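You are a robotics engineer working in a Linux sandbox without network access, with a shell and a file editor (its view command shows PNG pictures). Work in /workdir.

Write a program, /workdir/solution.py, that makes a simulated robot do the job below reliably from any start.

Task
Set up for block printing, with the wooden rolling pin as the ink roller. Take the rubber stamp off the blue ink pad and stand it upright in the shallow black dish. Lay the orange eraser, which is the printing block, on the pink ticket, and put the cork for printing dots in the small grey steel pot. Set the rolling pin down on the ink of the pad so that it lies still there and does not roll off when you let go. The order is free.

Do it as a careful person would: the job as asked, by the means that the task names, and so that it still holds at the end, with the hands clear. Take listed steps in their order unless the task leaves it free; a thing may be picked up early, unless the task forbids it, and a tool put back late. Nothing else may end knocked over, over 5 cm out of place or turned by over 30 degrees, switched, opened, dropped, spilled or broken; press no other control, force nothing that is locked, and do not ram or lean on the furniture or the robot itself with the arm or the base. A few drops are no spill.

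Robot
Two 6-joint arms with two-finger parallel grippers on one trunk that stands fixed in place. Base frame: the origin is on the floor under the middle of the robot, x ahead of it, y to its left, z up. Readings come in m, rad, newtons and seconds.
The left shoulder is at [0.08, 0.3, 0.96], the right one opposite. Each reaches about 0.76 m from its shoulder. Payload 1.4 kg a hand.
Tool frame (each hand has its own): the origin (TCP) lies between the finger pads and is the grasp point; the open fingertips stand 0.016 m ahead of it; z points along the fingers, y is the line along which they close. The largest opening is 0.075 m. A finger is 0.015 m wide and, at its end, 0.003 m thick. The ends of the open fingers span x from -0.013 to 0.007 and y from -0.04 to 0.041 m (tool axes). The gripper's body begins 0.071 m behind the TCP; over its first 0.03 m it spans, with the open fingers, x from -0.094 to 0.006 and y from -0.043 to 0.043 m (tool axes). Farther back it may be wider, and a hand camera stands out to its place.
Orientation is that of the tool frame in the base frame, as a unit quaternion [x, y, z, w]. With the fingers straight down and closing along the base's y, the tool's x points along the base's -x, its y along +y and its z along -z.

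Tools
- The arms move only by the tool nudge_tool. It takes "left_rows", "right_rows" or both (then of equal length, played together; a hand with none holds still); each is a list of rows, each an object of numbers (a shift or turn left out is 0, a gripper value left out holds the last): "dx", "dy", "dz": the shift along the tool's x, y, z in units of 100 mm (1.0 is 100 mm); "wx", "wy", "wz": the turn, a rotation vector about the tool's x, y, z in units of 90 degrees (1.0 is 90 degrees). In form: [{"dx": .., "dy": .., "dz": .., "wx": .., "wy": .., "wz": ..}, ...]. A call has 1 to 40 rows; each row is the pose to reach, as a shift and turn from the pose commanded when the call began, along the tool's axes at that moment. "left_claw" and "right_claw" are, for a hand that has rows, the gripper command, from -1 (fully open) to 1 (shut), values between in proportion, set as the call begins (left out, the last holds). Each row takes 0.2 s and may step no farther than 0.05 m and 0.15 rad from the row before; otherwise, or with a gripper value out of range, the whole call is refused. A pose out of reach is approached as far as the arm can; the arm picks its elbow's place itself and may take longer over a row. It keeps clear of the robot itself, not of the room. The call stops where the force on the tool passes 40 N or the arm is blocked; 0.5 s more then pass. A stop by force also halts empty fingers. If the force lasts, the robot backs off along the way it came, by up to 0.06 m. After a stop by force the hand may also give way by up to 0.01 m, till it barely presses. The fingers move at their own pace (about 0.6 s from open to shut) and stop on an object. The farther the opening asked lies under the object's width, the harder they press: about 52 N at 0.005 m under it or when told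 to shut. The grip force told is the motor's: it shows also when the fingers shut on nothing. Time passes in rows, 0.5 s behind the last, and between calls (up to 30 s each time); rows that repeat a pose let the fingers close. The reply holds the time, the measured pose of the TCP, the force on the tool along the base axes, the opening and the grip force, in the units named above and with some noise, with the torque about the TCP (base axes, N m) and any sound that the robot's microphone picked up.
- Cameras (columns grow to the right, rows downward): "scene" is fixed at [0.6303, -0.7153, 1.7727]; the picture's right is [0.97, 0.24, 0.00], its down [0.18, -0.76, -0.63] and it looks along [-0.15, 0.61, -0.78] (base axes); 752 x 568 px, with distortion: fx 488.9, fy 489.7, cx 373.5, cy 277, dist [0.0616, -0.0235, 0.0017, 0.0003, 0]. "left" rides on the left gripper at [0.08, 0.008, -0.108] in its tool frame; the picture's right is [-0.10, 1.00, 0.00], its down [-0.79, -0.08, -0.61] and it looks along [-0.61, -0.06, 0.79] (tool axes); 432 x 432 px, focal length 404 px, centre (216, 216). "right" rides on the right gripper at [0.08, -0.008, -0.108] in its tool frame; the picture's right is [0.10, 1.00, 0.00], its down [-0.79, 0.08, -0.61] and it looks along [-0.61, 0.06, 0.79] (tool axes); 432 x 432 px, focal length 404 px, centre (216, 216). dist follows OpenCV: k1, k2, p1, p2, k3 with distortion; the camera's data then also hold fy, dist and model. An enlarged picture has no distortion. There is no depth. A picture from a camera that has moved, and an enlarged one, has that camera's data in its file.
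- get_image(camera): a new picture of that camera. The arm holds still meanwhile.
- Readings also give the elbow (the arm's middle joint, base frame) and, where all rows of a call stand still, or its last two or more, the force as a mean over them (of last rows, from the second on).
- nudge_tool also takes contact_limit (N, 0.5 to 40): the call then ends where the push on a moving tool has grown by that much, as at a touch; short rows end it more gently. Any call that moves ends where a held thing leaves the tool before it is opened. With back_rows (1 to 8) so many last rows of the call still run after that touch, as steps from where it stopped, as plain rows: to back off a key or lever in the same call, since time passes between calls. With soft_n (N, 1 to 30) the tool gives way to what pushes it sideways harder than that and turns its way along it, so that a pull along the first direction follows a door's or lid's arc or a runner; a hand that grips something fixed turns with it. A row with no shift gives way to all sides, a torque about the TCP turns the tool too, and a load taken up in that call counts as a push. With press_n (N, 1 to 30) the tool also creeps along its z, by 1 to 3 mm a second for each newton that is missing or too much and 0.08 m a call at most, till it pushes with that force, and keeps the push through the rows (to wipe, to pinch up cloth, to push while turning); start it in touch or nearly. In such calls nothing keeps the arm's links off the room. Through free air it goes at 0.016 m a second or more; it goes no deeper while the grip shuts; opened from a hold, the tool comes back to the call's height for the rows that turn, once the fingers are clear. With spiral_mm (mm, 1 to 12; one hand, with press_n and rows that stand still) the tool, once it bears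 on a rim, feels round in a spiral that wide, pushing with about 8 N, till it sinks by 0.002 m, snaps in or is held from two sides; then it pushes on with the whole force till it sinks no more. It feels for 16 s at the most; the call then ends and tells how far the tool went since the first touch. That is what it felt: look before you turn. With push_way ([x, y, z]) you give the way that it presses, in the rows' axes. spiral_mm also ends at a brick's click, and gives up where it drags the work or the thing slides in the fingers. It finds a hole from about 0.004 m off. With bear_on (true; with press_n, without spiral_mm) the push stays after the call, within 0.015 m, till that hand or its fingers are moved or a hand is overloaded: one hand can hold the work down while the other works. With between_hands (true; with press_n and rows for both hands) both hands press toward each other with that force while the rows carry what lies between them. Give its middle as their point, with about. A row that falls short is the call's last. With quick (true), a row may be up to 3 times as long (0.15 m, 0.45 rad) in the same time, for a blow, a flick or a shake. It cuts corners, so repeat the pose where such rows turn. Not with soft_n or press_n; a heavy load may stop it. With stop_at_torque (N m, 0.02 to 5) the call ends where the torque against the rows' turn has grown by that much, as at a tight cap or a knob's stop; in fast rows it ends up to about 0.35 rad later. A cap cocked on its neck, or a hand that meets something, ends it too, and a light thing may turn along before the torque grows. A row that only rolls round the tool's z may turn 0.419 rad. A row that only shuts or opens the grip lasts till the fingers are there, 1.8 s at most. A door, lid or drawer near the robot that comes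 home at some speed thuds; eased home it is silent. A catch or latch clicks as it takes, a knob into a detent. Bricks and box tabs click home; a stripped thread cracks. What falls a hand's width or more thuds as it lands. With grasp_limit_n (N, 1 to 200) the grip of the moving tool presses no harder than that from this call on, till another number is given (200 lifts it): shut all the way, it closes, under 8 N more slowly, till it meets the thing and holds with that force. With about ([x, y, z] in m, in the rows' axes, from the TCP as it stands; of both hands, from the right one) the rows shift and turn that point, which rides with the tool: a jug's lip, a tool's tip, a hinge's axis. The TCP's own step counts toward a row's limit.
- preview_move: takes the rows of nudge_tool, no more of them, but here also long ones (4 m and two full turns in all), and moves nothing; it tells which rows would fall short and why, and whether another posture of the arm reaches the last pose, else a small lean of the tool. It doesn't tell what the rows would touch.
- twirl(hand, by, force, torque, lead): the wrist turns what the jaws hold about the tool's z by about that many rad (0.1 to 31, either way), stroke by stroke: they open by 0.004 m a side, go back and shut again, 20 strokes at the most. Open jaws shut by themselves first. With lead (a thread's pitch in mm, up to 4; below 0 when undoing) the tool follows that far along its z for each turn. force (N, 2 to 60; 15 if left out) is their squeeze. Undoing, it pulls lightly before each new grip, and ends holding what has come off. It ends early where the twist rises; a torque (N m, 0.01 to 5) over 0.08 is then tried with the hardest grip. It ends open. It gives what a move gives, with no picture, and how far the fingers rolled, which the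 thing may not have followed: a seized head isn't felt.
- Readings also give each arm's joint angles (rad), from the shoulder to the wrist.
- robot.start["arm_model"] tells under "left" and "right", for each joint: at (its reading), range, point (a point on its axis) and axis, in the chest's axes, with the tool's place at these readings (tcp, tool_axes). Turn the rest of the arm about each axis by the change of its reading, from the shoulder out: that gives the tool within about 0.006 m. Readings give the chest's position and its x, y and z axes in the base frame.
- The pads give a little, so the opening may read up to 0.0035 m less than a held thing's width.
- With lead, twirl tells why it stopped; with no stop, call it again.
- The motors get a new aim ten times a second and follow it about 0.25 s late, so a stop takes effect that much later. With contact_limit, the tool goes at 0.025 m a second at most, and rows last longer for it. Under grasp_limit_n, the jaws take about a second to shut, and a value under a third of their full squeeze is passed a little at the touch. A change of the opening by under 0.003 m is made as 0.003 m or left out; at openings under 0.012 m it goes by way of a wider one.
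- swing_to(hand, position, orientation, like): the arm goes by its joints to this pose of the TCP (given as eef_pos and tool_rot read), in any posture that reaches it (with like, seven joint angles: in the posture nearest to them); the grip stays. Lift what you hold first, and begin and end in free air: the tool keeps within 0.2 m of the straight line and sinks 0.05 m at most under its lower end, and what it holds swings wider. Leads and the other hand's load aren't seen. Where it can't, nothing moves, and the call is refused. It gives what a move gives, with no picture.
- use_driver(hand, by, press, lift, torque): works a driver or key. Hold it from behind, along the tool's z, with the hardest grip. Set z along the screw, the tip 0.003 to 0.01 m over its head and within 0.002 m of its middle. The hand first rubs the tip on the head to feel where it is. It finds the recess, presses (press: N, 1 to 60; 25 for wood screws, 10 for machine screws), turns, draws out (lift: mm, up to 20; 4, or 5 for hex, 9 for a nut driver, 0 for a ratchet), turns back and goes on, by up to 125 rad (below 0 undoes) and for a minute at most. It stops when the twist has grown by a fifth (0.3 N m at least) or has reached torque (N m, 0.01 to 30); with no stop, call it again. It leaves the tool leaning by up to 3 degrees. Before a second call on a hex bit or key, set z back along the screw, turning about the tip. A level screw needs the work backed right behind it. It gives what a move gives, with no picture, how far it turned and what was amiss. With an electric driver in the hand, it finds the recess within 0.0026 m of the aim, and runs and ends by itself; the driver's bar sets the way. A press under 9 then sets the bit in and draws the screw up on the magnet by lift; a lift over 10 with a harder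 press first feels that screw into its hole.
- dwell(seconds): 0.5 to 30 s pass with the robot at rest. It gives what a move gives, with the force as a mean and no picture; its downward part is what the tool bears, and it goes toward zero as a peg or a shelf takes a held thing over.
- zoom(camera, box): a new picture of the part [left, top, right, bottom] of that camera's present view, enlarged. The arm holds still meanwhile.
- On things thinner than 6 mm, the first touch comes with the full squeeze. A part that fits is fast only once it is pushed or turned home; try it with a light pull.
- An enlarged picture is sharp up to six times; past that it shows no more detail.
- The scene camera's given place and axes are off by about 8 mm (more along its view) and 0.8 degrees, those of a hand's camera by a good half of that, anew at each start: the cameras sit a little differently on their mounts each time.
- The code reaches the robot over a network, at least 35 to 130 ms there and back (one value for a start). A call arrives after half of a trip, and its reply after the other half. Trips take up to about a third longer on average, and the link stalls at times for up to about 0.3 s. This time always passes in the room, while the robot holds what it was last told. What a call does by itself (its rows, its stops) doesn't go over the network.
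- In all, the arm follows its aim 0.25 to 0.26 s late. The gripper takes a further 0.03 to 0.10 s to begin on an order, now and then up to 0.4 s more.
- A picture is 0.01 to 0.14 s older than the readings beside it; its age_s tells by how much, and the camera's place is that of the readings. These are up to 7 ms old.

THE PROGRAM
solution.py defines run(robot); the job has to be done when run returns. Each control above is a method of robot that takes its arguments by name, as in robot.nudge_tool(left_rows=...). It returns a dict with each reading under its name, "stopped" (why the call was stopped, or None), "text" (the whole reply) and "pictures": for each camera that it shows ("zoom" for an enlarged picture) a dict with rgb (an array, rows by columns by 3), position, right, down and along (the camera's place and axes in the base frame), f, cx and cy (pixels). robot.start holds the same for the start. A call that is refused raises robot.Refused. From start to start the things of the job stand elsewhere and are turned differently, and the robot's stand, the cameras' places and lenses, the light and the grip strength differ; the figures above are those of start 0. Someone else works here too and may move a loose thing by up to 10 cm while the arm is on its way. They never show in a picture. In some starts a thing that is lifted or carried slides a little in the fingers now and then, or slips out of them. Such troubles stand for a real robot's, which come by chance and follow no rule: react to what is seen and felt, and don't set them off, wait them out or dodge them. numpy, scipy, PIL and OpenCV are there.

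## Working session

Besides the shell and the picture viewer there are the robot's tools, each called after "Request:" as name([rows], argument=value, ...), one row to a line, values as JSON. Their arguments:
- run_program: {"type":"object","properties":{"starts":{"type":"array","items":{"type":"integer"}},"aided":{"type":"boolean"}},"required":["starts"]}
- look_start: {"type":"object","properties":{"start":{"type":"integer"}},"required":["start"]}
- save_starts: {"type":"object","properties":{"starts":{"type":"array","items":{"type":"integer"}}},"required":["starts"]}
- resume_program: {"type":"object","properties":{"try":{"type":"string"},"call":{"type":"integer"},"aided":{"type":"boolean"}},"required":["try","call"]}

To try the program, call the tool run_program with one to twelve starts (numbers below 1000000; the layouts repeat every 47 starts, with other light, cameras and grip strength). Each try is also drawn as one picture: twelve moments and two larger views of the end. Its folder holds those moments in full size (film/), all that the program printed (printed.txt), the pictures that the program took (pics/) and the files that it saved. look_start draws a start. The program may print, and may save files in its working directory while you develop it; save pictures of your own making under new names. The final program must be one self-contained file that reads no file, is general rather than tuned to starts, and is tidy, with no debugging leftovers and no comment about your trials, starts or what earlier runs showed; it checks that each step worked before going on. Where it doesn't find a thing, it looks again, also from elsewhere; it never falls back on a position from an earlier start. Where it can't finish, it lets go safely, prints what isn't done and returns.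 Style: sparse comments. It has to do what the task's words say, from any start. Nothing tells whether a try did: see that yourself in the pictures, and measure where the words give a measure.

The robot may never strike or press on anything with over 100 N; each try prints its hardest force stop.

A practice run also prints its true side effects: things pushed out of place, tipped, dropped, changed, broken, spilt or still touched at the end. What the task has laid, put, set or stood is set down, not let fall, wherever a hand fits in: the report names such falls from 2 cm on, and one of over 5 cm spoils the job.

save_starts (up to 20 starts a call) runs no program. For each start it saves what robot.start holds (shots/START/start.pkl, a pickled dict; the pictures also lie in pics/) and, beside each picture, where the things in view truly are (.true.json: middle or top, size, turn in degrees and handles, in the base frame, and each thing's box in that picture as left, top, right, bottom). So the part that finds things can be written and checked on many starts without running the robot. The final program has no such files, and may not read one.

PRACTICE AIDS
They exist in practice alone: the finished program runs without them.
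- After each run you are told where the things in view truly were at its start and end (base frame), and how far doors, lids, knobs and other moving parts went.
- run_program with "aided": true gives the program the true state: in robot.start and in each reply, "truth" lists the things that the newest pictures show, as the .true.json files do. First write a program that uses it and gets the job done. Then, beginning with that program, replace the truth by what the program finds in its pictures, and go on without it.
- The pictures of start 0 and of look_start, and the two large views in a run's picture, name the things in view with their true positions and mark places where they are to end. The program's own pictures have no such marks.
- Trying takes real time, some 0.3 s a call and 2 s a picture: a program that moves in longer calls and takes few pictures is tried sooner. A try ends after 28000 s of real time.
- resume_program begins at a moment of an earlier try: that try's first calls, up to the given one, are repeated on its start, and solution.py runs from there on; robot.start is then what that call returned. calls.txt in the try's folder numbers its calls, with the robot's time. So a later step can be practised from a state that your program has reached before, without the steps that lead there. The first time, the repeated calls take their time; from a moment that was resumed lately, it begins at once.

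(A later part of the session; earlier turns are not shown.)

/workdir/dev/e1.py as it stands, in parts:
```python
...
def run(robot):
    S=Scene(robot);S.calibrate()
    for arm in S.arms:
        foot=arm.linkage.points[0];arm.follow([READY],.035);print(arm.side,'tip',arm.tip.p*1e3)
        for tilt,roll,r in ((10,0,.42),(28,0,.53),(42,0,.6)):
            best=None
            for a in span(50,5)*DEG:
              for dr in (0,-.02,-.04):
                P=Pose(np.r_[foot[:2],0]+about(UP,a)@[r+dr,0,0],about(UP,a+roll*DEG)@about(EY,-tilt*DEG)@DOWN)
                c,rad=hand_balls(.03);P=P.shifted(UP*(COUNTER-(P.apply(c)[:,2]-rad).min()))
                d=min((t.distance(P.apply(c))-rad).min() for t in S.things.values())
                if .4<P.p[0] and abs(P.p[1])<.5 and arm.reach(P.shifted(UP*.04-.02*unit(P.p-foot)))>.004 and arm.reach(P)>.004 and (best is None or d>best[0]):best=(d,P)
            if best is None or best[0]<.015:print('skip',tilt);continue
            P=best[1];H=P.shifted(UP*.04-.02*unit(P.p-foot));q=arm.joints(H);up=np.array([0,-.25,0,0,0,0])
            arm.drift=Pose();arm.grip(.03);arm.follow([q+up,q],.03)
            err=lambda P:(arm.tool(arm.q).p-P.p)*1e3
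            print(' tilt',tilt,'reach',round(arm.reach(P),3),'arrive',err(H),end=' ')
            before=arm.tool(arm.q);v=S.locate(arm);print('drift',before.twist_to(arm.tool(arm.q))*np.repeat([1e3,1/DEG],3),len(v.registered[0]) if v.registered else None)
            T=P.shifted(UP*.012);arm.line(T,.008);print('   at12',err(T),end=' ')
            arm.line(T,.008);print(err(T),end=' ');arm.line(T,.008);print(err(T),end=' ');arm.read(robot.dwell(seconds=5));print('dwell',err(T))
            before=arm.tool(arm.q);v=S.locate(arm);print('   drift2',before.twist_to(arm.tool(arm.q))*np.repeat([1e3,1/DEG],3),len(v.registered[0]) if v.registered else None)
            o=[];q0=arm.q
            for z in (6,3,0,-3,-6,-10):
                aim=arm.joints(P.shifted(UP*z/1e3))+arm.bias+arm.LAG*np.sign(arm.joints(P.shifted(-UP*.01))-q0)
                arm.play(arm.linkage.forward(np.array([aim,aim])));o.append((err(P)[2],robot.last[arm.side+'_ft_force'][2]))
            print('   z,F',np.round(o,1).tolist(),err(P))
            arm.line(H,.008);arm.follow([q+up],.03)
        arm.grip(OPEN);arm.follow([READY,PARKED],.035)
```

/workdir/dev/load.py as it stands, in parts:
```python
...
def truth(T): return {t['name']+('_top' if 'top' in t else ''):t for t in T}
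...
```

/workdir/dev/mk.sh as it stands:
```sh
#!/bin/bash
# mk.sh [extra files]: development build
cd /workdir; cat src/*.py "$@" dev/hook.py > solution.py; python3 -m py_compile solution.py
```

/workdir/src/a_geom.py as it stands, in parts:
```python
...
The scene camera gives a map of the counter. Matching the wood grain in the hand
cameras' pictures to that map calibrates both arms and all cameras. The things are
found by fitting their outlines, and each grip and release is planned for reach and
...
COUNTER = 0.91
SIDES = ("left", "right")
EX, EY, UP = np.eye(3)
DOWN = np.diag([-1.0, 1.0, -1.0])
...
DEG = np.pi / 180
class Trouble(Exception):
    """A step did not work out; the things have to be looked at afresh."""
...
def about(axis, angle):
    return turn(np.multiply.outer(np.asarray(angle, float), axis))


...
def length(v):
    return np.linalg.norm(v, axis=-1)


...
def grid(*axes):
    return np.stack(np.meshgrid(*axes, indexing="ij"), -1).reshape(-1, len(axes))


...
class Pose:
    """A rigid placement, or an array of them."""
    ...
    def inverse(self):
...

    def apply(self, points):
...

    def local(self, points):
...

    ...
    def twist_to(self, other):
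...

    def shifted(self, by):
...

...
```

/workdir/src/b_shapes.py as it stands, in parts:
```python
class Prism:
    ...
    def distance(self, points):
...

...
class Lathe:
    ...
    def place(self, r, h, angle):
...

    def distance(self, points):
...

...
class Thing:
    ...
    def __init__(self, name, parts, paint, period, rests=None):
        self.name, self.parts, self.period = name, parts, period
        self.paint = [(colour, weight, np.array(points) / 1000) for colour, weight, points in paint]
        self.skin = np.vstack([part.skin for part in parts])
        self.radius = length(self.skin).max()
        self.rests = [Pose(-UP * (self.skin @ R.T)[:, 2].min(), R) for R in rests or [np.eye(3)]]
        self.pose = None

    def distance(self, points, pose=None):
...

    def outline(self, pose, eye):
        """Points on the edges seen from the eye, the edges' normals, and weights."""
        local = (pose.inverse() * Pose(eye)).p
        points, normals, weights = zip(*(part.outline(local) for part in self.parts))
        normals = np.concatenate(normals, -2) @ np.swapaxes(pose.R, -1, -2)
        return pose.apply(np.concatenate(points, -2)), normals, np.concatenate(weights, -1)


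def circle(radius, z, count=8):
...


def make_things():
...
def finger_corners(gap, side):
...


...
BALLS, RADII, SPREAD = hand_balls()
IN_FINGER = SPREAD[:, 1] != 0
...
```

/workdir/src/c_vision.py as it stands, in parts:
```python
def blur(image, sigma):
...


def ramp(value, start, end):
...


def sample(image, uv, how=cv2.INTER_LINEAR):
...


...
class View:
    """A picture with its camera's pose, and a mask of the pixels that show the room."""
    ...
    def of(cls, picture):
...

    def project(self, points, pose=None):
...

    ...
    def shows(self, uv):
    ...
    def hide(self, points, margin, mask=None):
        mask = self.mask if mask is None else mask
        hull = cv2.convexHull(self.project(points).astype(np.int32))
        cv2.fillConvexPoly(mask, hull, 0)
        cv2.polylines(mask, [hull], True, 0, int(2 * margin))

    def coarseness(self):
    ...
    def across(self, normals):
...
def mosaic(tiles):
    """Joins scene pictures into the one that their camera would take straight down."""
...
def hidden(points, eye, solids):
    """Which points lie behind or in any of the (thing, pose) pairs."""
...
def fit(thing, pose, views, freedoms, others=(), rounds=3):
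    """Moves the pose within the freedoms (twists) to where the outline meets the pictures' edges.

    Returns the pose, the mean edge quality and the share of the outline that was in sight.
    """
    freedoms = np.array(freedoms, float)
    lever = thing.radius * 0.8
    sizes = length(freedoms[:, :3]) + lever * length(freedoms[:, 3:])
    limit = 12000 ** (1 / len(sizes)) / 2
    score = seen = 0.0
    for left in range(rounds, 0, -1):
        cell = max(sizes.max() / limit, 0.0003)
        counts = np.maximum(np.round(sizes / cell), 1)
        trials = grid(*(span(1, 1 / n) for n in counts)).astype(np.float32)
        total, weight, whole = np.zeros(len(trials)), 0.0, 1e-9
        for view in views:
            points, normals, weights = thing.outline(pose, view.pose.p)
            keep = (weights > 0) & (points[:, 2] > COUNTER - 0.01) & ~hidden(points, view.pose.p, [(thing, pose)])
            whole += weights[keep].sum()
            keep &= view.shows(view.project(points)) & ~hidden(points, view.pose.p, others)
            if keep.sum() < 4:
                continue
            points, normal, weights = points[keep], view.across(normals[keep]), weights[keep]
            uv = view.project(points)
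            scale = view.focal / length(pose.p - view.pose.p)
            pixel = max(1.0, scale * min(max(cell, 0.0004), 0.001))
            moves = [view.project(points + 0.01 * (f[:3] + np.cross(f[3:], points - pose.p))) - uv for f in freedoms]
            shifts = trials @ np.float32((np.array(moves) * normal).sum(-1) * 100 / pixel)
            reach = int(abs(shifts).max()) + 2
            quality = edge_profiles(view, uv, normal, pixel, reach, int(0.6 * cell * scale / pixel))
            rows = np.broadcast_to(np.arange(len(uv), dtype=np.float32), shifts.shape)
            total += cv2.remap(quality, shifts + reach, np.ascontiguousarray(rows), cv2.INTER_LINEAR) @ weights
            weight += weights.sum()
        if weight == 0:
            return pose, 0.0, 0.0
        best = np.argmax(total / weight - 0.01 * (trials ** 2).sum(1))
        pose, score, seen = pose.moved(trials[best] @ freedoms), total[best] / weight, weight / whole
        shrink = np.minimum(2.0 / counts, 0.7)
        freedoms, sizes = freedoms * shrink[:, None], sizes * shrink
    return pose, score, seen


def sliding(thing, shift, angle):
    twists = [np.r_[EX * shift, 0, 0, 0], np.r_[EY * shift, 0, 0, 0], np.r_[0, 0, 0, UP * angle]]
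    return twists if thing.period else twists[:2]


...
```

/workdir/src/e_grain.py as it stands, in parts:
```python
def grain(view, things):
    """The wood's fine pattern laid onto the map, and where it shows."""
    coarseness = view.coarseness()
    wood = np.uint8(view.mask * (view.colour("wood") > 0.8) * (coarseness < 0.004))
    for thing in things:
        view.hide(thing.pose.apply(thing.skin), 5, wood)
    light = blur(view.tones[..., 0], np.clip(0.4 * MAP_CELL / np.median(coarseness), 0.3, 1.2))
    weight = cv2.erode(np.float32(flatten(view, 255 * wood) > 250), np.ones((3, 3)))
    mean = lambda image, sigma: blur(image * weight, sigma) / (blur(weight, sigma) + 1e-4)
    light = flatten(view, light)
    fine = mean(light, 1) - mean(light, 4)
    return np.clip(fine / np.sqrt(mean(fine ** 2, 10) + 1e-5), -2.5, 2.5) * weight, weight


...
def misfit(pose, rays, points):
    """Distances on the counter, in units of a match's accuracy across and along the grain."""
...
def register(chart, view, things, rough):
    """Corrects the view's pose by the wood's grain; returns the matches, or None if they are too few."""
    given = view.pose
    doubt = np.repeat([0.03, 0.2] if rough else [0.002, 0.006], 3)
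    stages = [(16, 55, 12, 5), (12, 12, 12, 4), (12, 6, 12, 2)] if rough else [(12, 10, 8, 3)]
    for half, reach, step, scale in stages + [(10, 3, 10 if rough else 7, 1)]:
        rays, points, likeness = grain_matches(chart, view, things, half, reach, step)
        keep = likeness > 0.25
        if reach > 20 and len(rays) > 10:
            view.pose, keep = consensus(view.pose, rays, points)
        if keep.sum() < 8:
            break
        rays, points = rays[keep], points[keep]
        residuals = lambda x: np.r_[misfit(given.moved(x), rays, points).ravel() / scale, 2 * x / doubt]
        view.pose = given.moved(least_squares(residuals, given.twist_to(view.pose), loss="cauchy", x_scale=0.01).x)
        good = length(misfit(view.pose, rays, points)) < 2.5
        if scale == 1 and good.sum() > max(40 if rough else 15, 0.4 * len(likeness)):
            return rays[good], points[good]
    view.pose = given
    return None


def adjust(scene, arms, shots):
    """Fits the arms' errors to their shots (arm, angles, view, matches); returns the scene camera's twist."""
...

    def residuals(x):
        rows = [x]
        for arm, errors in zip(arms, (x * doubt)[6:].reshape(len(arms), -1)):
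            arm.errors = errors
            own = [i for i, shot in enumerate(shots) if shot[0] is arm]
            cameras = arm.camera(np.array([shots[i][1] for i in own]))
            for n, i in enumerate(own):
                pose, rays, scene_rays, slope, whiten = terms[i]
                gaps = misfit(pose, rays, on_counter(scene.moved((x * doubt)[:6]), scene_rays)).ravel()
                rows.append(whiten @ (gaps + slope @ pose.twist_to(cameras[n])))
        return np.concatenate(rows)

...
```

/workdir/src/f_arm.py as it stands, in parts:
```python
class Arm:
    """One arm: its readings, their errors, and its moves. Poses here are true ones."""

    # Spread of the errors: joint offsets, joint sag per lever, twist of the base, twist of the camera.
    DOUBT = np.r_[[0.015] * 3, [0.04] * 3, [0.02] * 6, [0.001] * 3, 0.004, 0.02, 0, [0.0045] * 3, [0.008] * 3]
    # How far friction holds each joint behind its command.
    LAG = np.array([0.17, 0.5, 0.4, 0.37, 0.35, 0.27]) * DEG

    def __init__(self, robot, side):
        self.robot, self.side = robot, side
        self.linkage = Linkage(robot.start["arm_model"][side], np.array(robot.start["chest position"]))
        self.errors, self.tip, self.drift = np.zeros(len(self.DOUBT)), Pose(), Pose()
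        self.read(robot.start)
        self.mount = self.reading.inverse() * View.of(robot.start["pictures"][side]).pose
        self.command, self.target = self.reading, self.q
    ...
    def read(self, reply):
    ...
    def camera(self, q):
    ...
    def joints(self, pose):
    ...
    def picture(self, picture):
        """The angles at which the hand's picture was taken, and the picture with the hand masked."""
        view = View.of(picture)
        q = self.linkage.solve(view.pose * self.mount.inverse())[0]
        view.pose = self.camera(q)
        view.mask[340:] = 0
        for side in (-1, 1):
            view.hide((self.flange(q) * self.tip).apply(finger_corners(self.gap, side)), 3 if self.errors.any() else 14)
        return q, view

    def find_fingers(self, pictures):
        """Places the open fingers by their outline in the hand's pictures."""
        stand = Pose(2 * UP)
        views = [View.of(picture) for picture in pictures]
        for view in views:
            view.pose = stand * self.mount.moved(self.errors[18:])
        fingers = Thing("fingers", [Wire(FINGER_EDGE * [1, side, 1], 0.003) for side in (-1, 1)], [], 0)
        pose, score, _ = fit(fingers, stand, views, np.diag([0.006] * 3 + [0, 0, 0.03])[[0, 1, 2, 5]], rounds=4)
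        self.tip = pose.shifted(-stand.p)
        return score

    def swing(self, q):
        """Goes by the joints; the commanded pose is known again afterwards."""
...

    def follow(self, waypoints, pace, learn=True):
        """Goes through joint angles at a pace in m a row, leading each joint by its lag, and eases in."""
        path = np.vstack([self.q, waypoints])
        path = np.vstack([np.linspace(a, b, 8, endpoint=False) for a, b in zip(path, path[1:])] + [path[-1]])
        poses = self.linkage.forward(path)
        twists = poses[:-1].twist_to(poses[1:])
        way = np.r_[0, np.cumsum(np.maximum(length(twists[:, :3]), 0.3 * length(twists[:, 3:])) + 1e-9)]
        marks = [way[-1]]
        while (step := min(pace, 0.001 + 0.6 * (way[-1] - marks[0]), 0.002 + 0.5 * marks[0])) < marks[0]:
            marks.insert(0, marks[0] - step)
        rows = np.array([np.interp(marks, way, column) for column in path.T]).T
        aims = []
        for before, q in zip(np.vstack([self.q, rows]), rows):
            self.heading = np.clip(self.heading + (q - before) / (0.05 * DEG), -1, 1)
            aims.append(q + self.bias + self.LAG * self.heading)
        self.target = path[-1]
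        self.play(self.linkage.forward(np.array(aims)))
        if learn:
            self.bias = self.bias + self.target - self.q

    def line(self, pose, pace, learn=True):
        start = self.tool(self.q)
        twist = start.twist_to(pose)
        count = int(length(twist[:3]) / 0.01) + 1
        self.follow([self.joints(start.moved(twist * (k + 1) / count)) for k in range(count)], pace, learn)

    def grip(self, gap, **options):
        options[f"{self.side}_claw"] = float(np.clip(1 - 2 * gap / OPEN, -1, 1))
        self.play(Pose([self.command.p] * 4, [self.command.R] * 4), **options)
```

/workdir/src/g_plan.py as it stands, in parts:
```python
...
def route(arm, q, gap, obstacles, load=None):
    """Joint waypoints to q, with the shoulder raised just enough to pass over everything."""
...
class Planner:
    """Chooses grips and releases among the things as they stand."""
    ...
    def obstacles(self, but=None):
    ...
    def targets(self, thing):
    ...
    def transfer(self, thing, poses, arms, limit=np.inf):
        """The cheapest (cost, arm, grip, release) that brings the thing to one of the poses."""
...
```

```bash
cd /workdir; python3 - <<'E'
s=open('src/c_vision.py').read()
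s=s.replace('''        mask = self.mask if mask is None else mask
        hull = cv2.convexHull(self.project(points).astype(np.int32))
        cv2.fillConvexPoly(mask, hull, 0)
        cv2.polylines(mask, [hull], True, 0, int(2 * margin))
''','''        """Masks what lies within a margin (m) of the points' hull."""
        points = points[self.pose.local(points)[:, 2] > 0.02]
        if len(points):
            mask = self.mask if mask is None else mask
            hull = cv2.convexHull(self.project(points).astype(np.int32))
            cv2.fillConvexPoly(mask, hull, 0)
            cv2.polylines(mask, [hull], True, 0, int(2 * margin * self.focal / length(points - self.pose.p).mean()) + 1)
''')
s=s.replace("Returns the pose, the mean edge quality and the share of the outline that was in sight.","Returns the pose, the mean edge quality and how much of an outline was in sight in all views.")
s=s.replace("total, weight, whole = np.zeros(len(trials)), 0.0, 1e-9","total, weight, seen = np.zeros(len(trials)), 0.0, 0.0")
s=s.replace("            whole += weights[keep].sum()\n","            whole = weights[keep].sum()\n")
s=s.replace("            weight += weights.sum()\n","            weight, seen = weight + weights.sum(), seen + weights.sum() / whole\n")
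s=s.replace("pose, score, seen = pose.moved(trials[best] @ freedoms), total[best] / weight, weight / whole","pose, score = pose.moved(trials[best] @ freedoms), total[best] / weight")
a=s.index('def sliding')
s=s[:a]+'''def sliding(thing, shift):
    twists = [np.r_[EX * shift, 0, 0, 0], np.r_[EY * shift, 0, 0, 0], np.r_[0, 0, 0, UP * shift / thing.radius]]
    return twists if thing.period else twists[:2]


def judge(thing, pose, views, freedoms, others):
    """Fits the thing near a pose and scores its edges and colours there."""
    pose, edges, seen = fit(thing, pose, views, freedoms, others)
    paint = 0
    for colour, weight, points in thing.paint:
        points, values = pose.apply(points), []
        for view in views:
            uv = view.project(points)
            solids = others + [(thing, pose)] * (weight < 0)
            values += list(sample(view.colour(colour), uv)[view.shows(uv) & ~hidden(points, view.pose.p, solids)])
        paint += weight * np.mean(values or [0.5])
    return Sighting((paint + 1.5 * edges) / 2.5, seen, pose)


def paint_score(thing, poses, view):
    score = 0
    for colour, weight, points in thing.paint:
        uv = view.project(poses.apply(points))
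        shown = view.shows(uv)
        score = score + weight * (sample(view.colour(colour), uv) * shown).sum(-1) / np.maximum(
            shown.sum(-1), 0.5 * len(points))
    return score


def candidates(thing, view, spots, rests, others, count=6):
    """The likeliest poses of the thing at any of the spots, best first."""
    colour, _, points = thing.paint[0]
    uv = view.project(spots + UP * rests[0].apply(points)[:, 2].mean())
    size = min(int(length(points).max() * view.focal / np.median(length(spots - view.pose.p))), 200)
    spots = spots[view.shows(uv) & (sample(cv2.blur(view.colour(colour), (size, size)), uv) > 0.1)]
    step = min(0.007 / thing.radius, 12 * DEG)
    found, ridges = [], view.ridges()
    for rest in rests:
        for yaw in np.arange(0, thing.period or step, step) if len(spots) else []:
            turned = Pose(R=about(UP, yaw)) * rest
            poses = Pose(spots + turned.p, np.broadcast_to(turned.R, (len(spots), 3, 3)))
            paint = paint_score(thing, Pose(poses.p, turned.R), view)
            top = np.argsort(-paint)[:150]
            points, normals, weights = thing.outline(poses[top], view.pose.p)
            uv, normal = view.project(points), view.across(normals)
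            u, v = np.moveaxis(uv.astype(int), -1, 0)
            layer = np.round(np.arctan2(normal[..., 1], normal[..., 0]) * 8 / np.pi).astype(int) % 8
            edges = ridges[v.clip(0, ridges.shape[0] - 1), u.clip(0, ridges.shape[1] - 1), layer]
            scores = paint[top] + 1.5 * (np.where(view.shows(uv), edges, 0.2) * weights).sum(-1) / weights.sum(-1)
            found += [(scores[i], poses[top[i]]) for i in np.argsort(-scores)[:25]]
    results = []
    for _, pose in sorted(found, key=lambda item: -item[0])[:400]:
        if any(length(pose.p - old.p) < 0.012 and np.trace(pose.R.T @ old.R) > 2.8 for old in results):
            continue
        if all(other.distance(pose.apply(thing.skin), at).min() > -0.005 for other, at in others):
            results.append(pose)
        if len(results) == count:
            break
    return results


'''
s='Sighting = namedtuple("Sighting", "score seen pose")\n\n\n'+s
open('src/c_vision.py','w').write(s)
s=open('src/e_grain.py').read()
s=s.replace("view.hide(thing.pose.apply(thing.skin), 5, wood)","view.hide(thing.pose.apply(thing.skin), 0.004, wood)")
s=s.replace("[0.03, 0.2] if rough else [0.002, 0.006]","[0.03, 0.2] if rough else [0.0015, 0.005]")
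s=s.replace('''        residuals = lambda x: np.r_[misfit(given.moved(x), rays, points).ravel() / scale, 2 * x / doubt]
        view.pose = given.moved(least_squares(residuals, given.twist_to(view.pose), loss="cauchy", x_scale=0.01).x)
''','''
        def residuals(x):
            gaps = misfit(given.moved(x), rays, points).ravel() / scale
            return np.r_[np.sign(gaps) * np.sqrt(np.log1p(gaps ** 2)), 2 * x / doubt]

        view.pose = given.moved(least_squares(residuals, given.twist_to(view.pose), x_scale=0.01, max_nfev=30).x)
''').replace("max(40 if rough else 15, 0.4 * len(likeness))","max(40 if rough else 25, 0.4 * len(likeness))")
open('src/e_grain.py','w').write(s)
s=open('src/f_arm.py').read()
s=s.replace("3 if self.errors.any() else 14)","0.001 if self.errors.any() else 0.004)")
s=s.replace("[0.17, 0.5, 0.4, 0.37, 0.35, 0.27]","[0.1, 0.4, 0.12, 0.12, 0.22, 0.2]")
s=s.replace('''    def find_fingers''','''    def hide_in(self, view):
        tool, hinges = self.tool(self.q), self.linkage.hinges(self.q)[0]
        for side in (-1, 1):
            view.hide(tool.apply(finger_corners(self.gap, side)), 0.003)
        for first, last, margin in ((0, 9, 0.022), (9, 12, 0.04), (12, 15, 0.012), (15, 16, 0.025)):
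            view.hide(tool.apply(BALLS[~IN_FINGER][first:last]), margin)
        for i, margin in enumerate((0.06, 0.06, 0.08, 0.05, 0.05)):
            view.hide(hinges[i:i + 2], margin)

    def find_fingers''')
s=s.replace("def follow(self, waypoints, pace, learn=True):","def follow(self, waypoints, pace):").replace("(0.05 * DEG)","(0.1 * DEG)")
s=s.replace('''        if learn:
            self.bias = self.bias + self.target - self.q
''','')
s=s.replace("def line(self, pose, pace, learn=True):","def line(self, pose, pace=0.006):").replace("for k in range(count)], pace, learn)\n",'''for k in range(count)], pace)

    def settle(self, pose, tolerance, tries=5):
        """Goes straight to the pose, learning what the arm falls short by; returns the error left."""
        for _ in range(tries):
            self.line(pose)
            self.bias = np.clip(self.bias + 0.85 * (self.target - self.q), -2.5 * DEG, 2.5 * DEG)
            error = self.tool(self.q).p - pose.p
            if length(error) < tolerance:
                break
        return error
''')
s=s.replace("Pose([self.command.p] * 4, [self.command.R] * 4)","Pose([self.command.p] * 3, [self.command.R] * 3)")
open('src/f_arm.py','w').write(s)
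E
cat > src/h_scene.py <<'E'
PARKED = np.array([-1.4, -0.25, 1.1, 1.2, 1.57, 0])
READY = np.array([0, -0.25, 1.1, 1.2, 1.57, 0])
OUTLOOKS = np.array([[0.3, 0.4, 1, 1.2, 1.3, -1.9], [0.8, 0.5, 1.3, 0.65, 2.4, -0.9], [0.6, 0, 1.5, 1.2, 2.3, -0.6],
                     [-0.1, 0.4, 1, 1.3, 0.7, 0.8], [0.4, 0.3, 1, 1.4, 1.6, 1], [0.5, -0.1, 1.7, 0.7, 1.5, 1.7]])
SPOTS = grid(np.arange(0.36, 0.86, 0.005), np.arange(-0.64, 0.64, 0.005), [COUNTER])


class Scene:
    """What is known of the counter, and the ways of looking at it."""

    def __init__(self, robot):
        self.robot, self.things = robot, make_things()
        self.arms = [Arm(robot, side) for side in SIDES]
        self.overview = View.of(robot.start["pictures"]["scene"])
        self.twist = np.zeros(6)
        self.chart = self.bare = None
        self.held = None

    def placed(self):
        return [thing for thing in self.things.values() if thing.pose]

    def others(self, thing):
        return [(other, other.pose) for other in self.placed() if other is not thing]

    def rests_on(self, thing, spots):
        """The spots, raised onto what the thing would rest on there."""
        spots = spots.copy()
        for name, floor in FLOORS.items():
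            base = self.things[name].pose
            if base and thing.name in GOALS:
                x, y, _ = abs(base.local(spots)).T
                on = {"dish": np.hypot(x, y) < 0.055, "pot": np.hypot(x, y) < 0.035,
                      "ticket": (x < 0.064) & (y < 0.038), "pad": (x < 0.055) & (y < 0.036)}[name]
                spots[on, 2] = COUNTER + floor - 0.002 * (name == "pad" and thing.name != "pin")
        return spots

    def is_done(self, name):
        thing, goal = self.things[name], self.things[GOALS[name]]
        if not (thing.pose and goal.pose) or thing is self.held:
            return False
        x, y, _ = abs(goal.pose.local(thing.pose.p))
        return {"stamp": np.hypot(x, y) < 0.03 and thing.pose.R[2, 2] > 0.95, "cork": np.hypot(x, y) < 0.033,
                "eraser": x < 0.056 and y < 0.03, "pin": x < 0.035 and y < 0.02}[name]

    def tile(self, x, y, half):
        """An enlarged part of the scene camera's view, with the arms masked."""
        uv = self.overview.project(grid([x - 0.25, x + 0.25], [y - half, y + half], [COUNTER]))
        size = np.array(self.overview.mask.shape[::-1])
        box = np.r_[uv.min(0).clip(0, size - 60), uv.max(0).clip(60, size)].astype(int).tolist()
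        view = View.of(self.robot.zoom(camera="scene", box=box)["pictures"]["zoom"])
        view.pose = view.pose.moved(self.twist)
        for arm in self.arms:
            arm.hide_in(view)
        return view

    def tiles(self):
        return [self.tile(0.6, y, 0.17) for y in (-0.42, -0.14, 0.14, 0.42)]

    def hand_view(self, arm):
        """Takes the hand's picture and corrects the arm's pose by it."""
        q, view = arm.picture(self.robot.get_image(camera=arm.side)["pictures"][arm.side])
        register(self.chart, view, self.placed(), rough=False)
        arm.drift = view.pose * arm.camera(q).inverse()
        return view

    def search(self, thing, views, near=None):
        """The best sighting of the thing, anywhere or within the reach of a shove from a place."""
        spots = SPOTS if near is None else SPOTS[length((SPOTS - near)[:, :2]) < 0.14]
        spots, others = self.rests_on(thing, spots), self.others(thing)
        poses = [pose for view in views for pose in candidates(thing, view, spots, thing.rests, others)]
        sightings = [judge(thing, pose, views, sliding(thing, 0.008), others) for pose in poses]
        sightings = [s._replace(score=s.score * ramp(s.seen, 0.15, 0.4)) for s in sightings]
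        return max(sightings + [Sighting(0, 0, None)], key=lambda s: s.score)

    def update(self, views, wanted=(), anywhere=False):
        """Refits the things in sight and searches for those that are gone; tells how far any has moved."""
        potted, doubtful, moved = self.is_done("cork"), [], 0.0
        for thing in self.things.values():
            if thing is self.held or (potted and thing.name == "cork"):
                continue
            if not thing.pose:
                doubtful += [(thing, Sighting(0, 0, None))] * anywhere
                continue
            sighting = judge(thing, thing.pose, views, sliding(thing, 0.005), self.others(thing))
            if sighting.seen < 0.3:
                continue
            if sighting.score < max(0.85 * thing.score, 0.5) or thing in wanted:
                doubtful.append((thing, sighting))
            elif sighting.seen > 0.8:
                thing.pose = sighting.pose
        before = {thing: thing.pose for thing, _ in doubtful}
        for thing, sighting in doubtful:
            thing.pose = thing.pose if sighting.score > 0.5 else None
        for thing, sighting in doubtful:
            near = before[thing].p if before[thing] else None
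            found = self.search(thing, views, near)
            if anywhere and near is not None and max(found.score, sighting.score) < 0.55:
                found = self.search(thing, views)
            best = found if found.score > sighting.score + 0.03 else sighting
            thing.pose = best.pose if best.score > 0.46 else None
            thing.score = best.score if anywhere else thing.score
            if before[thing]:
                moved = max(moved, thing.apart(before[thing]) if thing.pose else np.inf)
        if potted and self.things["pot"].pose:
            self.things["cork"].pose = self.things["pot"].pose.shifted(UP * 0.013)
        return moved

    def draw_map(self, tiles):
        view = mosaic(tiles)
        self.update([view], anywhere=True)
        self.chart, self.bare = grain(view, self.placed())
        return view

    def calibrate(self):
        tiles = self.tiles()
        self.draw_map(tiles)
        shots, pictures = [], {arm: [] for arm in self.arms}
        for arm in self.arms:
            arm.follow([READY], 0.035)
            for q in OUTLOOKS:
                arm.follow([q], 0.035)
                pictures[arm].append(self.robot.get_image(camera=arm.side)["pictures"][arm.side])
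                q, view = arm.picture(pictures[arm][-1])
                if matches := register(self.chart, view, self.placed(), rough=True):
                    shots.append((arm, q, view, matches))
            arm.follow([READY, PARKED], 0.035)
        self.twist = adjust(tiles[0].pose, self.arms, shots)
        for arm in self.arms:
            arm.find_fingers(pictures[arm])
        for thing in self.things.values():
            thing.pose = None


E
python3 - <<'E'
s=open('/workdir/src/b_shapes.py').read()
s=s.replace('''        self.pose = None
''','''        self.pose, self.score = None, 0.0
''').replace('''    def outline(self, pose, eye):
''','''    def apart(self, pose):
        """How far the thing's surface lies from where it would be in another pose."""
        return max(self.distance(pose.apply(self.skin)).max(), length(pose.p - self.pose.p))

    def outline(self, pose, eye):
''')
open('/workdir/src/b_shapes.py','w').write(s)
E
cat > src/i_job.py <<'E'
class Job:
    """The steps of the job, each checked before the next."""

    def __init__(self, robot):
        self.robot, self.scene = robot, Scene(robot)
        self.arms, self.things = self.scene.arms, self.scene.things
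        self.planner = Planner(self.arms, self.things)
        self.hold = None

    def travel(self, arm, q):
        held = self.scene.held
        load = self.hold.apply(held.skin[::3]) if held else None
        arm.follow(route(arm, q, arm.gap, self.planner.obstacles(held), load), 0.02 if held else 0.035)

    def park(self, arm):
        if abs(arm.q - PARKED).max() > 0.1:
            self.travel(arm, READY)
            arm.bias, arm.drift = np.zeros(6), Pose()
            arm.follow([PARKED], 0.035)

    def survey(self):
        for arm in self.arms:
            self.park(arm)
        self.scene.draw_map(self.scene.tiles())

    def look(self, arm, thing):
        """Looks with the hand and the scene camera; tells how far anything has moved."""
        held = self.scene.held
        if held:
            held.pose = arm.tool(arm.q) * self.hold
        views = [self.scene.hand_view(arm), self.scene.tile(*thing.pose.p[:2], 0.24)]
        if held:
            tool = arm.tool(arm.q)
            x, y, z = tool.R.T
            twists = [np.r_[0.012 * x, 0, 0, 0], np.r_[0.012 * z, 0, 0, 0], np.r_[0, 0, 0, min(0.012 / held.radius, 0.3) * y]]
            sighting = judge(held, tool * self.hold, views, twists, self.scene.others(held))
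            if sighting.seen > 0.25 and sighting.score > 0.5:
                self.hold = tool.inverse() * sighting.pose
            held.pose = tool * self.hold
        return self.scene.update(views, [thing])

    def descend(self, arm, hover, tool, stop):
        """Comes in along the way from the hover pose to a height above the tool pose."""
        way = (hover.p - tool.p) / (hover.p - tool.p)[2]
        arm.settle(tool.shifted(hover.p - tool.p), 0.003, 3)
        for height in (0.025, 0.012):
            arm.settle(tool.shifted(way * max(height, stop + 0.004)), 0.0025, 2)
        if arm.settle(tool.shifted(way * stop), 0.0015, 3)[2] > 0.005:
            arm.line(hover)
            raise Trouble("something is in the way")

    def press(self, arm, tool):
        """Lowers the hand to the pose and on until it is lightly borne."""
        for depth in (0.004, 0.007, 0.01):
            arm.line(tool.shifted(-UP * depth), 0.002)
            if arm.tool(arm.q).p[2] > tool.p[2] - depth + 0.003:
                break

    def take(self, arm, thing, move):
        if abs(arm.q - PARKED).max() < 0.1:
            arm.follow([READY], 0.035)
        arm.grip(move.gap)
        self.travel(arm, arm.joints(move.hover))
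        planned = thing.pose
        if self.look(arm, thing) > 0.01:
            raise Trouble("something has been moved")
        change = thing.pose * planned.inverse()
        hover, tool = change * move.hover, change * move.tool
        self.descend(arm, hover, tool, {"eraser": 0.005, "cork": 0.002}.get(thing.name, 0))
        if thing.name == "eraser":
            self.press(arm, tool)
        arm.grip(0, grasp_limit_n=50 if thing.name == "pin" else 30)
        if not 0.45 * WIDTHS[thing.name] < arm.gap < move.gap - 0.002:
            arm.grip(move.gap)
            arm.line(hover)
            raise Trouble(f"the {thing.name} was not gripped")
        self.hold = arm.tool(arm.q).inverse() * thing.pose
        self.hold.p[1] = 0 if thing.name != "stamp" else -self.hold.R[1, 2] * 0.062
        self.scene.held = thing
        arm.settle(hover, 0.006, 2)

    def put(self, arm, thing):
        goal = self.things[GOALS[thing.name]]
        for _ in range(5):
            move = self.planner.place(arm, thing, self.hold, arm.gap + 0.002, self.planner.targets(thing))
            if not move:
                raise Trouble("no way to put it down")
            self.travel(arm, arm.joints(move.hover))
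            planned, hold = goal.pose, self.hold
            moved = self.look(arm, goal)
            slid = length(self.hold.apply(thing.skin) - hold.apply(thing.skin)).max()
            if moved < 0.01 and slid < 0.008:
                break
        slip = Pose() if thing.name == "cork" else hold * self.hold.inverse()
        hover, tool = (goal.pose * planned.inverse() * pose * slip for pose in (move.hover, move.tool))
        self.descend(arm, hover, tool, 0 if thing.name == "cork" else 0.006)
        if thing.name != "cork":
            self.press(arm, tool)
        if thing.name == "pin":
            arm.grip(arm.gap + 0.006)
            arm.read(self.robot.dwell(seconds=2))
        arm.grip(move.gap)
        self.scene.held, thing.pose = None, tool * self.hold
        if thing.name == "pin":
            arm.read(self.robot.dwell(seconds=2))
        arm.line(hover, 0.004)

    def run(self):
        for arm in self.arms:
            arm.line(arm.reading.shifted([-0.02, 0, max(0.0, 1.025 - arm.reading.p[2])]), 0.03)
            arm.follow([PARKED], 0.035)
            arm.swing(PARKED)
        self.scene.calibrate()
        self.survey()
        for _ in range(8):
            todo = [self.things[name] for name in GOALS if not self.scene.is_done(name)]
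            if not todo:
                break
            thing = todo[0]
            try:
                cost, arm, pick, _ = self.planner.transfer(thing, self.planner.targets(thing), self.arms, 20)
                self.take(arm, thing, pick)
                self.put(arm, thing)
            except Trouble as trouble:
                print("trouble:", trouble)
                if self.scene.held:
                    return
            self.survey()


def run(robot):
    Job(robot).run()
E
cat > dev/hook.py <<'E'


import pickle as _pk, time as _tm
np.set_printoptions(linewidth=200,suppress=True,precision=1)
_R=[None];_LOG=[]
def _say(*a): _LOG.append(' '.join(map(str,(f"{_R[0].last['time']:.0f}s #{_R[0].n}",)+a)))
class Logged:
    def __init__(s,r): s._r=r;s.start=r.start;s.Refused=r.Refused;s.log=[('start',{},r.start)];s.last=r.start;s.n=0;s.truth={}
    def __getattr__(s,n):
        f=getattr(s._r,n)
        def g(**k):
            r=f(**k);s.log.append((n,k,r));s.n+=1
            if 'time' in r:s.last=r
            if r.get('stopped'):_say('STOPPED',r['stopped'])
            for t in r.get('truth',[]):s.truth[t['name']+('_top' if 'top' in t else '')]=t
            return r
        return g
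def _ang(R):
    lean=np.arcsin(R[2,1]);h=np.arctan2(-R[0,1],R[1,1]);M=about(EX,-lean)@about(UP,-h)@R@DOWN
    return f'h{h/DEG:.0f} l{lean/DEG:.0f} t{-np.arctan2(M[0,2],M[0,0])/DEG:.0f}'
def _wrap(cls,name,before=None,after=None):
    f=getattr(cls,name)
    def g(*a,**k):
        x=before(*a,**k) if before else None
        r=f(*a,**k)
        if after:after(r,x,*a,**k)
        return r
    setattr(cls,name,g)
def _draw(view,things):
    im=view.rgb[...,::-1].copy();im[view.mask==0]=im[view.mask==0]*.7+np.array([40,0,40])
    for t in things:
        P,N,W=t.outline(t.pose,view.pose.p);k=(W>0)&~hidden(P,view.pose.p,[(t,t.pose)])&(view.pose.local(P)[:,2]>.02)
        for u in view.project(P[k]): cv2.circle(im,(int(round(u[0])),int(round(u[1]))),1,(0,255,0),-1)
    return im
_J={};_judge=judge
def judge(thing,*a):
    r=_judge(thing,*a);_J.setdefault(thing.name,[]).append(r);return r
def _upd(r,x,s,views,*a,**k):
    _say('  see',' '.join(f"{n[:3]} {v[0].score:.2f}/{v[0].seen:.1f}"+(f">{max(z.score for z in v[1:]):.2f}" if v[1:] else '') for n,v in _J.items() if v[0].seen>0 or v[1:]),f'moved {r*1e3:.0f}','LOST '+str(m) if (m:=[n for n,t in s.things.items() if not t.pose]) else '');_J.clear()
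    ims=[_draw(v,s.placed()) for v in views];ims=[cv2.resize(i,(i.shape[1]*480//i.shape[0],480)) if i.shape[1]<1000 else i[60:620] for i in ims]
    cv2.imwrite(f'see{_R[0].n:03d}.jpg',np.hstack(ims))
_wrap(Scene,'update',None,_upd)
_reg=register
def register(chart,view,things,rough):
    p=view.pose;r=_reg(chart,view,things,rough);m=Pose([0,0,.135])
    if not rough or not r:_say('  reg',len(r[0]) if r else None,(p*m).twist_to(view.pose*m)*np.repeat([1e3,1/DEG],3))
    return r
_wrap(Scene,'calibrate',None,lambda r,x,s:_say('calibrated tips',[a.tip.p*1e3 for a in s.arms]))
_wrap(Job,'take',lambda s,a,t,m:_say('TAKE',t.name,a.side,f'{m.cost:.1f}',_ang(m.tool.R),m.tool.p*1e3,f'gap {m.gap*1e3:.0f}'),lambda r,x,s,a,t,m:_say('  lifted gap',a.gap,'hold',s.hold.p*1e3))
_wrap(Job,'descend',None,lambda r,x,s,a,h,t,stop:_say('  down',_ang(t.R),f'stop {stop*1e3:.0f} at',(a.tool(a.q).p-t.p)*1e3))
_wrap(Job,'press',None,lambda r,x,s,a,t:_say('  pressed at',(a.tool(a.q).p-t.p)*1e3,'aim',round((a.tool(a.target).p-t.p)[2]*1e3),'F',_R[0].last[a.side+'_ft_force']))
_wrap(Arm,'grip',lambda a,*k,**o:a.tool(a.q).p,lambda r,x,a,g,**o:_say(f'  grip {g*1e3:.0f} ->',a.gap*1e3,'shift',(a.tool(a.q).p-x)*1e3))
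_wrap(Job,'look',lambda s,a,t:s.hold,lambda r,x,s,a,t:s.scene.held and _say('  slid',x.twist_to(s.hold)*np.repeat([1e3,1/DEG],3)))
_print=print
def print(*a): _say('PRINT',*a);_print(*a)
_run=run
def run(robot):
    r=_R[0]=Logged(robot);t=_tm.time();c=_tm.process_time()
    try:_run(r)
    finally:
        _print('real',round(_tm.time()-t),'cpu',round(_tm.process_time()-c),'sim',r.last['time'],'calls',r.n);_pk.dump(r.log,open('log.pkl','wb'))
        open('trace.txt','w').write('\n'.join(_LOG)+'\n')
E
dev/mk.sh
```

```text
(no output)
```

Request:
run_program(starts=[3,5,9], aided=true)

```text
start 3: the program ran to its end; ended at 285 s after 131 calls; force stops 0; side effects: cork o1 is still touched; picture: runs/011_start3/film.png
truly, at the start (base frame, m): rubber stamp middle [0.514, -0.139, 0.963], turned -90.0 degrees; dark dish middle [0.629, -0.391, 0.926], turned -51.0 degrees; eraser middle [0.552, 0.158, 0.916], turned 49.0 degrees; laundry ticket middle [0.654, 0.166, 0.911], turned -122.0 degrees; cork middle [0.613, -0.019, 0.921], turned 135.0 degrees; small steel pot middle [0.453, 0.275, 0.943], turned -32.0 degrees; rolling pin middle [0.413, -0.128, 0.938], turned -90.0 degrees; ink pad top [0.514, -0.139, 0.924], turned -90.0 degrees; ink pad middle [0.55, -0.139, 0.918], turned -90.0 degrees
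truly, at the end (base frame, m): rubber stamp middle [0.64, -0.39, 0.953], turned -91.0 degrees; dark dish middle [0.63, -0.391, 0.926], turned -51.0 degrees; eraser middle [0.552, 0.158, 0.916], turned 49.0 degrees; laundry ticket middle [0.654, 0.166, 0.911], turned -122.0 degrees; cork middle [0.599, -0.01, 0.955], turned 134.0 degrees; small steel pot middle [0.453, 0.275, 0.943], turned -32.0 degrees; rolling pin middle [0.413, -0.128, 0.938], turned -90.0 degrees; ink pad top [0.514, -0.139, 0.924], turned -90.0 degrees; ink pad middle [0.55, -0.139, 0.918], turned -90.0 degrees; lunch plate middle [0.86, 0.0, 0.922], turned -90.0 degrees; marker pen middle [0.8, -0.249, 0.919], turned -90.0 degrees
trouble: something has been moved
trouble: something has been moved
trouble: something has been moved
trouble: no way to put it down
real 263 cpu 38 sim 284.9 calls 131

start 5: the program ran to its end; ended at 310 s after 144 calls; force stops 0; side effects: cork o1 is still touched; picture: runs/011_start5/film.png
truly, at the start (base frame, m): rubber stamp middle [0.514, -0.127, 0.963], turned -90.0 degrees; dark dish middle [0.557, -0.356, 0.926], turned -101.0 degrees; eraser middle [0.581, 0.089, 0.916], turned 119.0 degrees; laundry ticket middle [0.665, 0.164, 0.911], turned -177.0 degrees; cork middle [0.63, -0.022, 0.921], turned -11.0 degrees; small steel pot middle [0.507, 0.288, 0.943], turned 137.0 degrees; rolling pin middle [0.425, -0.127, 0.938], turned -90.0 degrees; ink pad top [0.514, -0.127, 0.924], turned -90.0 degrees; ink pad middle [0.55, -0.127, 0.918], turned -90.0 degrees; cupboard door middle [0.427, -0.145, 0.51], turned to 0.0 degrees (shut 0.0, open 94.0)
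truly, at the end (base frame, m): rubber stamp middle [0.559, -0.36, 0.953], turned -70.0 degrees; dark dish middle [0.559, -0.356, 0.926], turned -101.0 degrees; eraser middle [0.581, 0.089, 0.916], turned 119.0 degrees; laundry ticket middle [0.665, 0.164, 0.911], turned -177.0 degrees; cork middle [0.628, -0.021, 0.962], turned -14.0 degrees; small steel pot middle [0.507, 0.288, 0.943], turned 137.0 degrees; rolling pin middle [0.426, -0.127, 0.938], turned -90.0 degrees; ink pad top [0.514, -0.127, 0.924], turned -90.0 degrees; ink pad middle [0.55, -0.127, 0.918], turned -90.0 degrees; lunch plate middle [0.86, 0.0, 0.922], turned -90.0 degrees; marker pen middle [0.8, -0.237, 0.919], turned -90.0 degrees
truly, parts that move: cupboard door turns from 0 (shut) to 94 (open) degrees: 0 at the start, 0 to 0 on the way, 0 at the end
trouble: the stamp was not gripped
trouble: the stamp was not gripped
trouble: something has been moved
trouble: no way to put it down
real 272 cpu 30 sim 309.7 calls 144

start 9: the program crashed; ended at 119 s after 49 calls; force stops 0; side effects: none; picture: runs/011_start9/film.png
truly, at the start (base frame, m): rubber stamp middle [0.514, -0.14, 0.963], turned -90.0 degrees; dark dish middle [0.687, -0.331, 0.926], turned 90.0 degrees; eraser middle [0.6, -0.031, 0.916], turned -13.0 degrees; laundry ticket middle [0.657, 0.209, 0.911], turned -76.0 degrees; cork middle [0.563, 0.145, 0.921], turned 120.0 degrees; small steel pot middle [0.452, 0.237, 0.943], turned -19.0 degrees; rolling pin middle [0.426, -0.14, 0.938], turned -90.0 degrees; ink pad top [0.514, -0.14, 0.924], turned -90.0 degrees; ink pad middle [0.55, -0.14, 0.918], turned -90.0 degrees; cupboard door middle [0.427, -0.145, 0.51], turned to 0.0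 degrees (shut 0.0, open 94.0)
truly, at the end (base frame, m): rubber stamp middle [0.514, -0.14, 0.963], turned -90.0 degrees; dark dish middle [0.687, -0.331, 0.926], turned 90.0 degrees; eraser middle [0.6, -0.031, 0.916], turned -13.0 degrees; laundry ticket middle [0.657, 0.209, 0.911], turned -76.0 degrees; cork middle [0.563, 0.145, 0.921], turned 120.0 degrees; small steel pot middle [0.452, 0.237, 0.943], turned -19.0 degrees; rolling pin middle [0.426, -0.14, 0.938], turned -90.0 degrees; ink pad top [0.514, -0.14, 0.924], turned -90.0 degrees
truly, parts that move: cupboard door turns from 0 (shut) to 94 (open) degrees: 0 at the start, 0 to 0 on the way, 0 at the end
real 108 cpu 17 sim 118.0 calls 49
Traceback (most recent call last):
  File "solution.py", line 1411, in run
    try:_run(r)
        ~~~~^^^
  File "solution.py", line 1352, in run
    Job(robot).run()
    ~~~~~~~~~~~~~~^^
  File "solution.py", line 1341, in run
    cost, arm, pick, _ = self.planner.transfer(thing, self.planner.targets(thing), self.arms, 20)
    ^^^^^^^^^^^^^^^^^^
TypeError: cannot unpack non-iterable NoneType object
```

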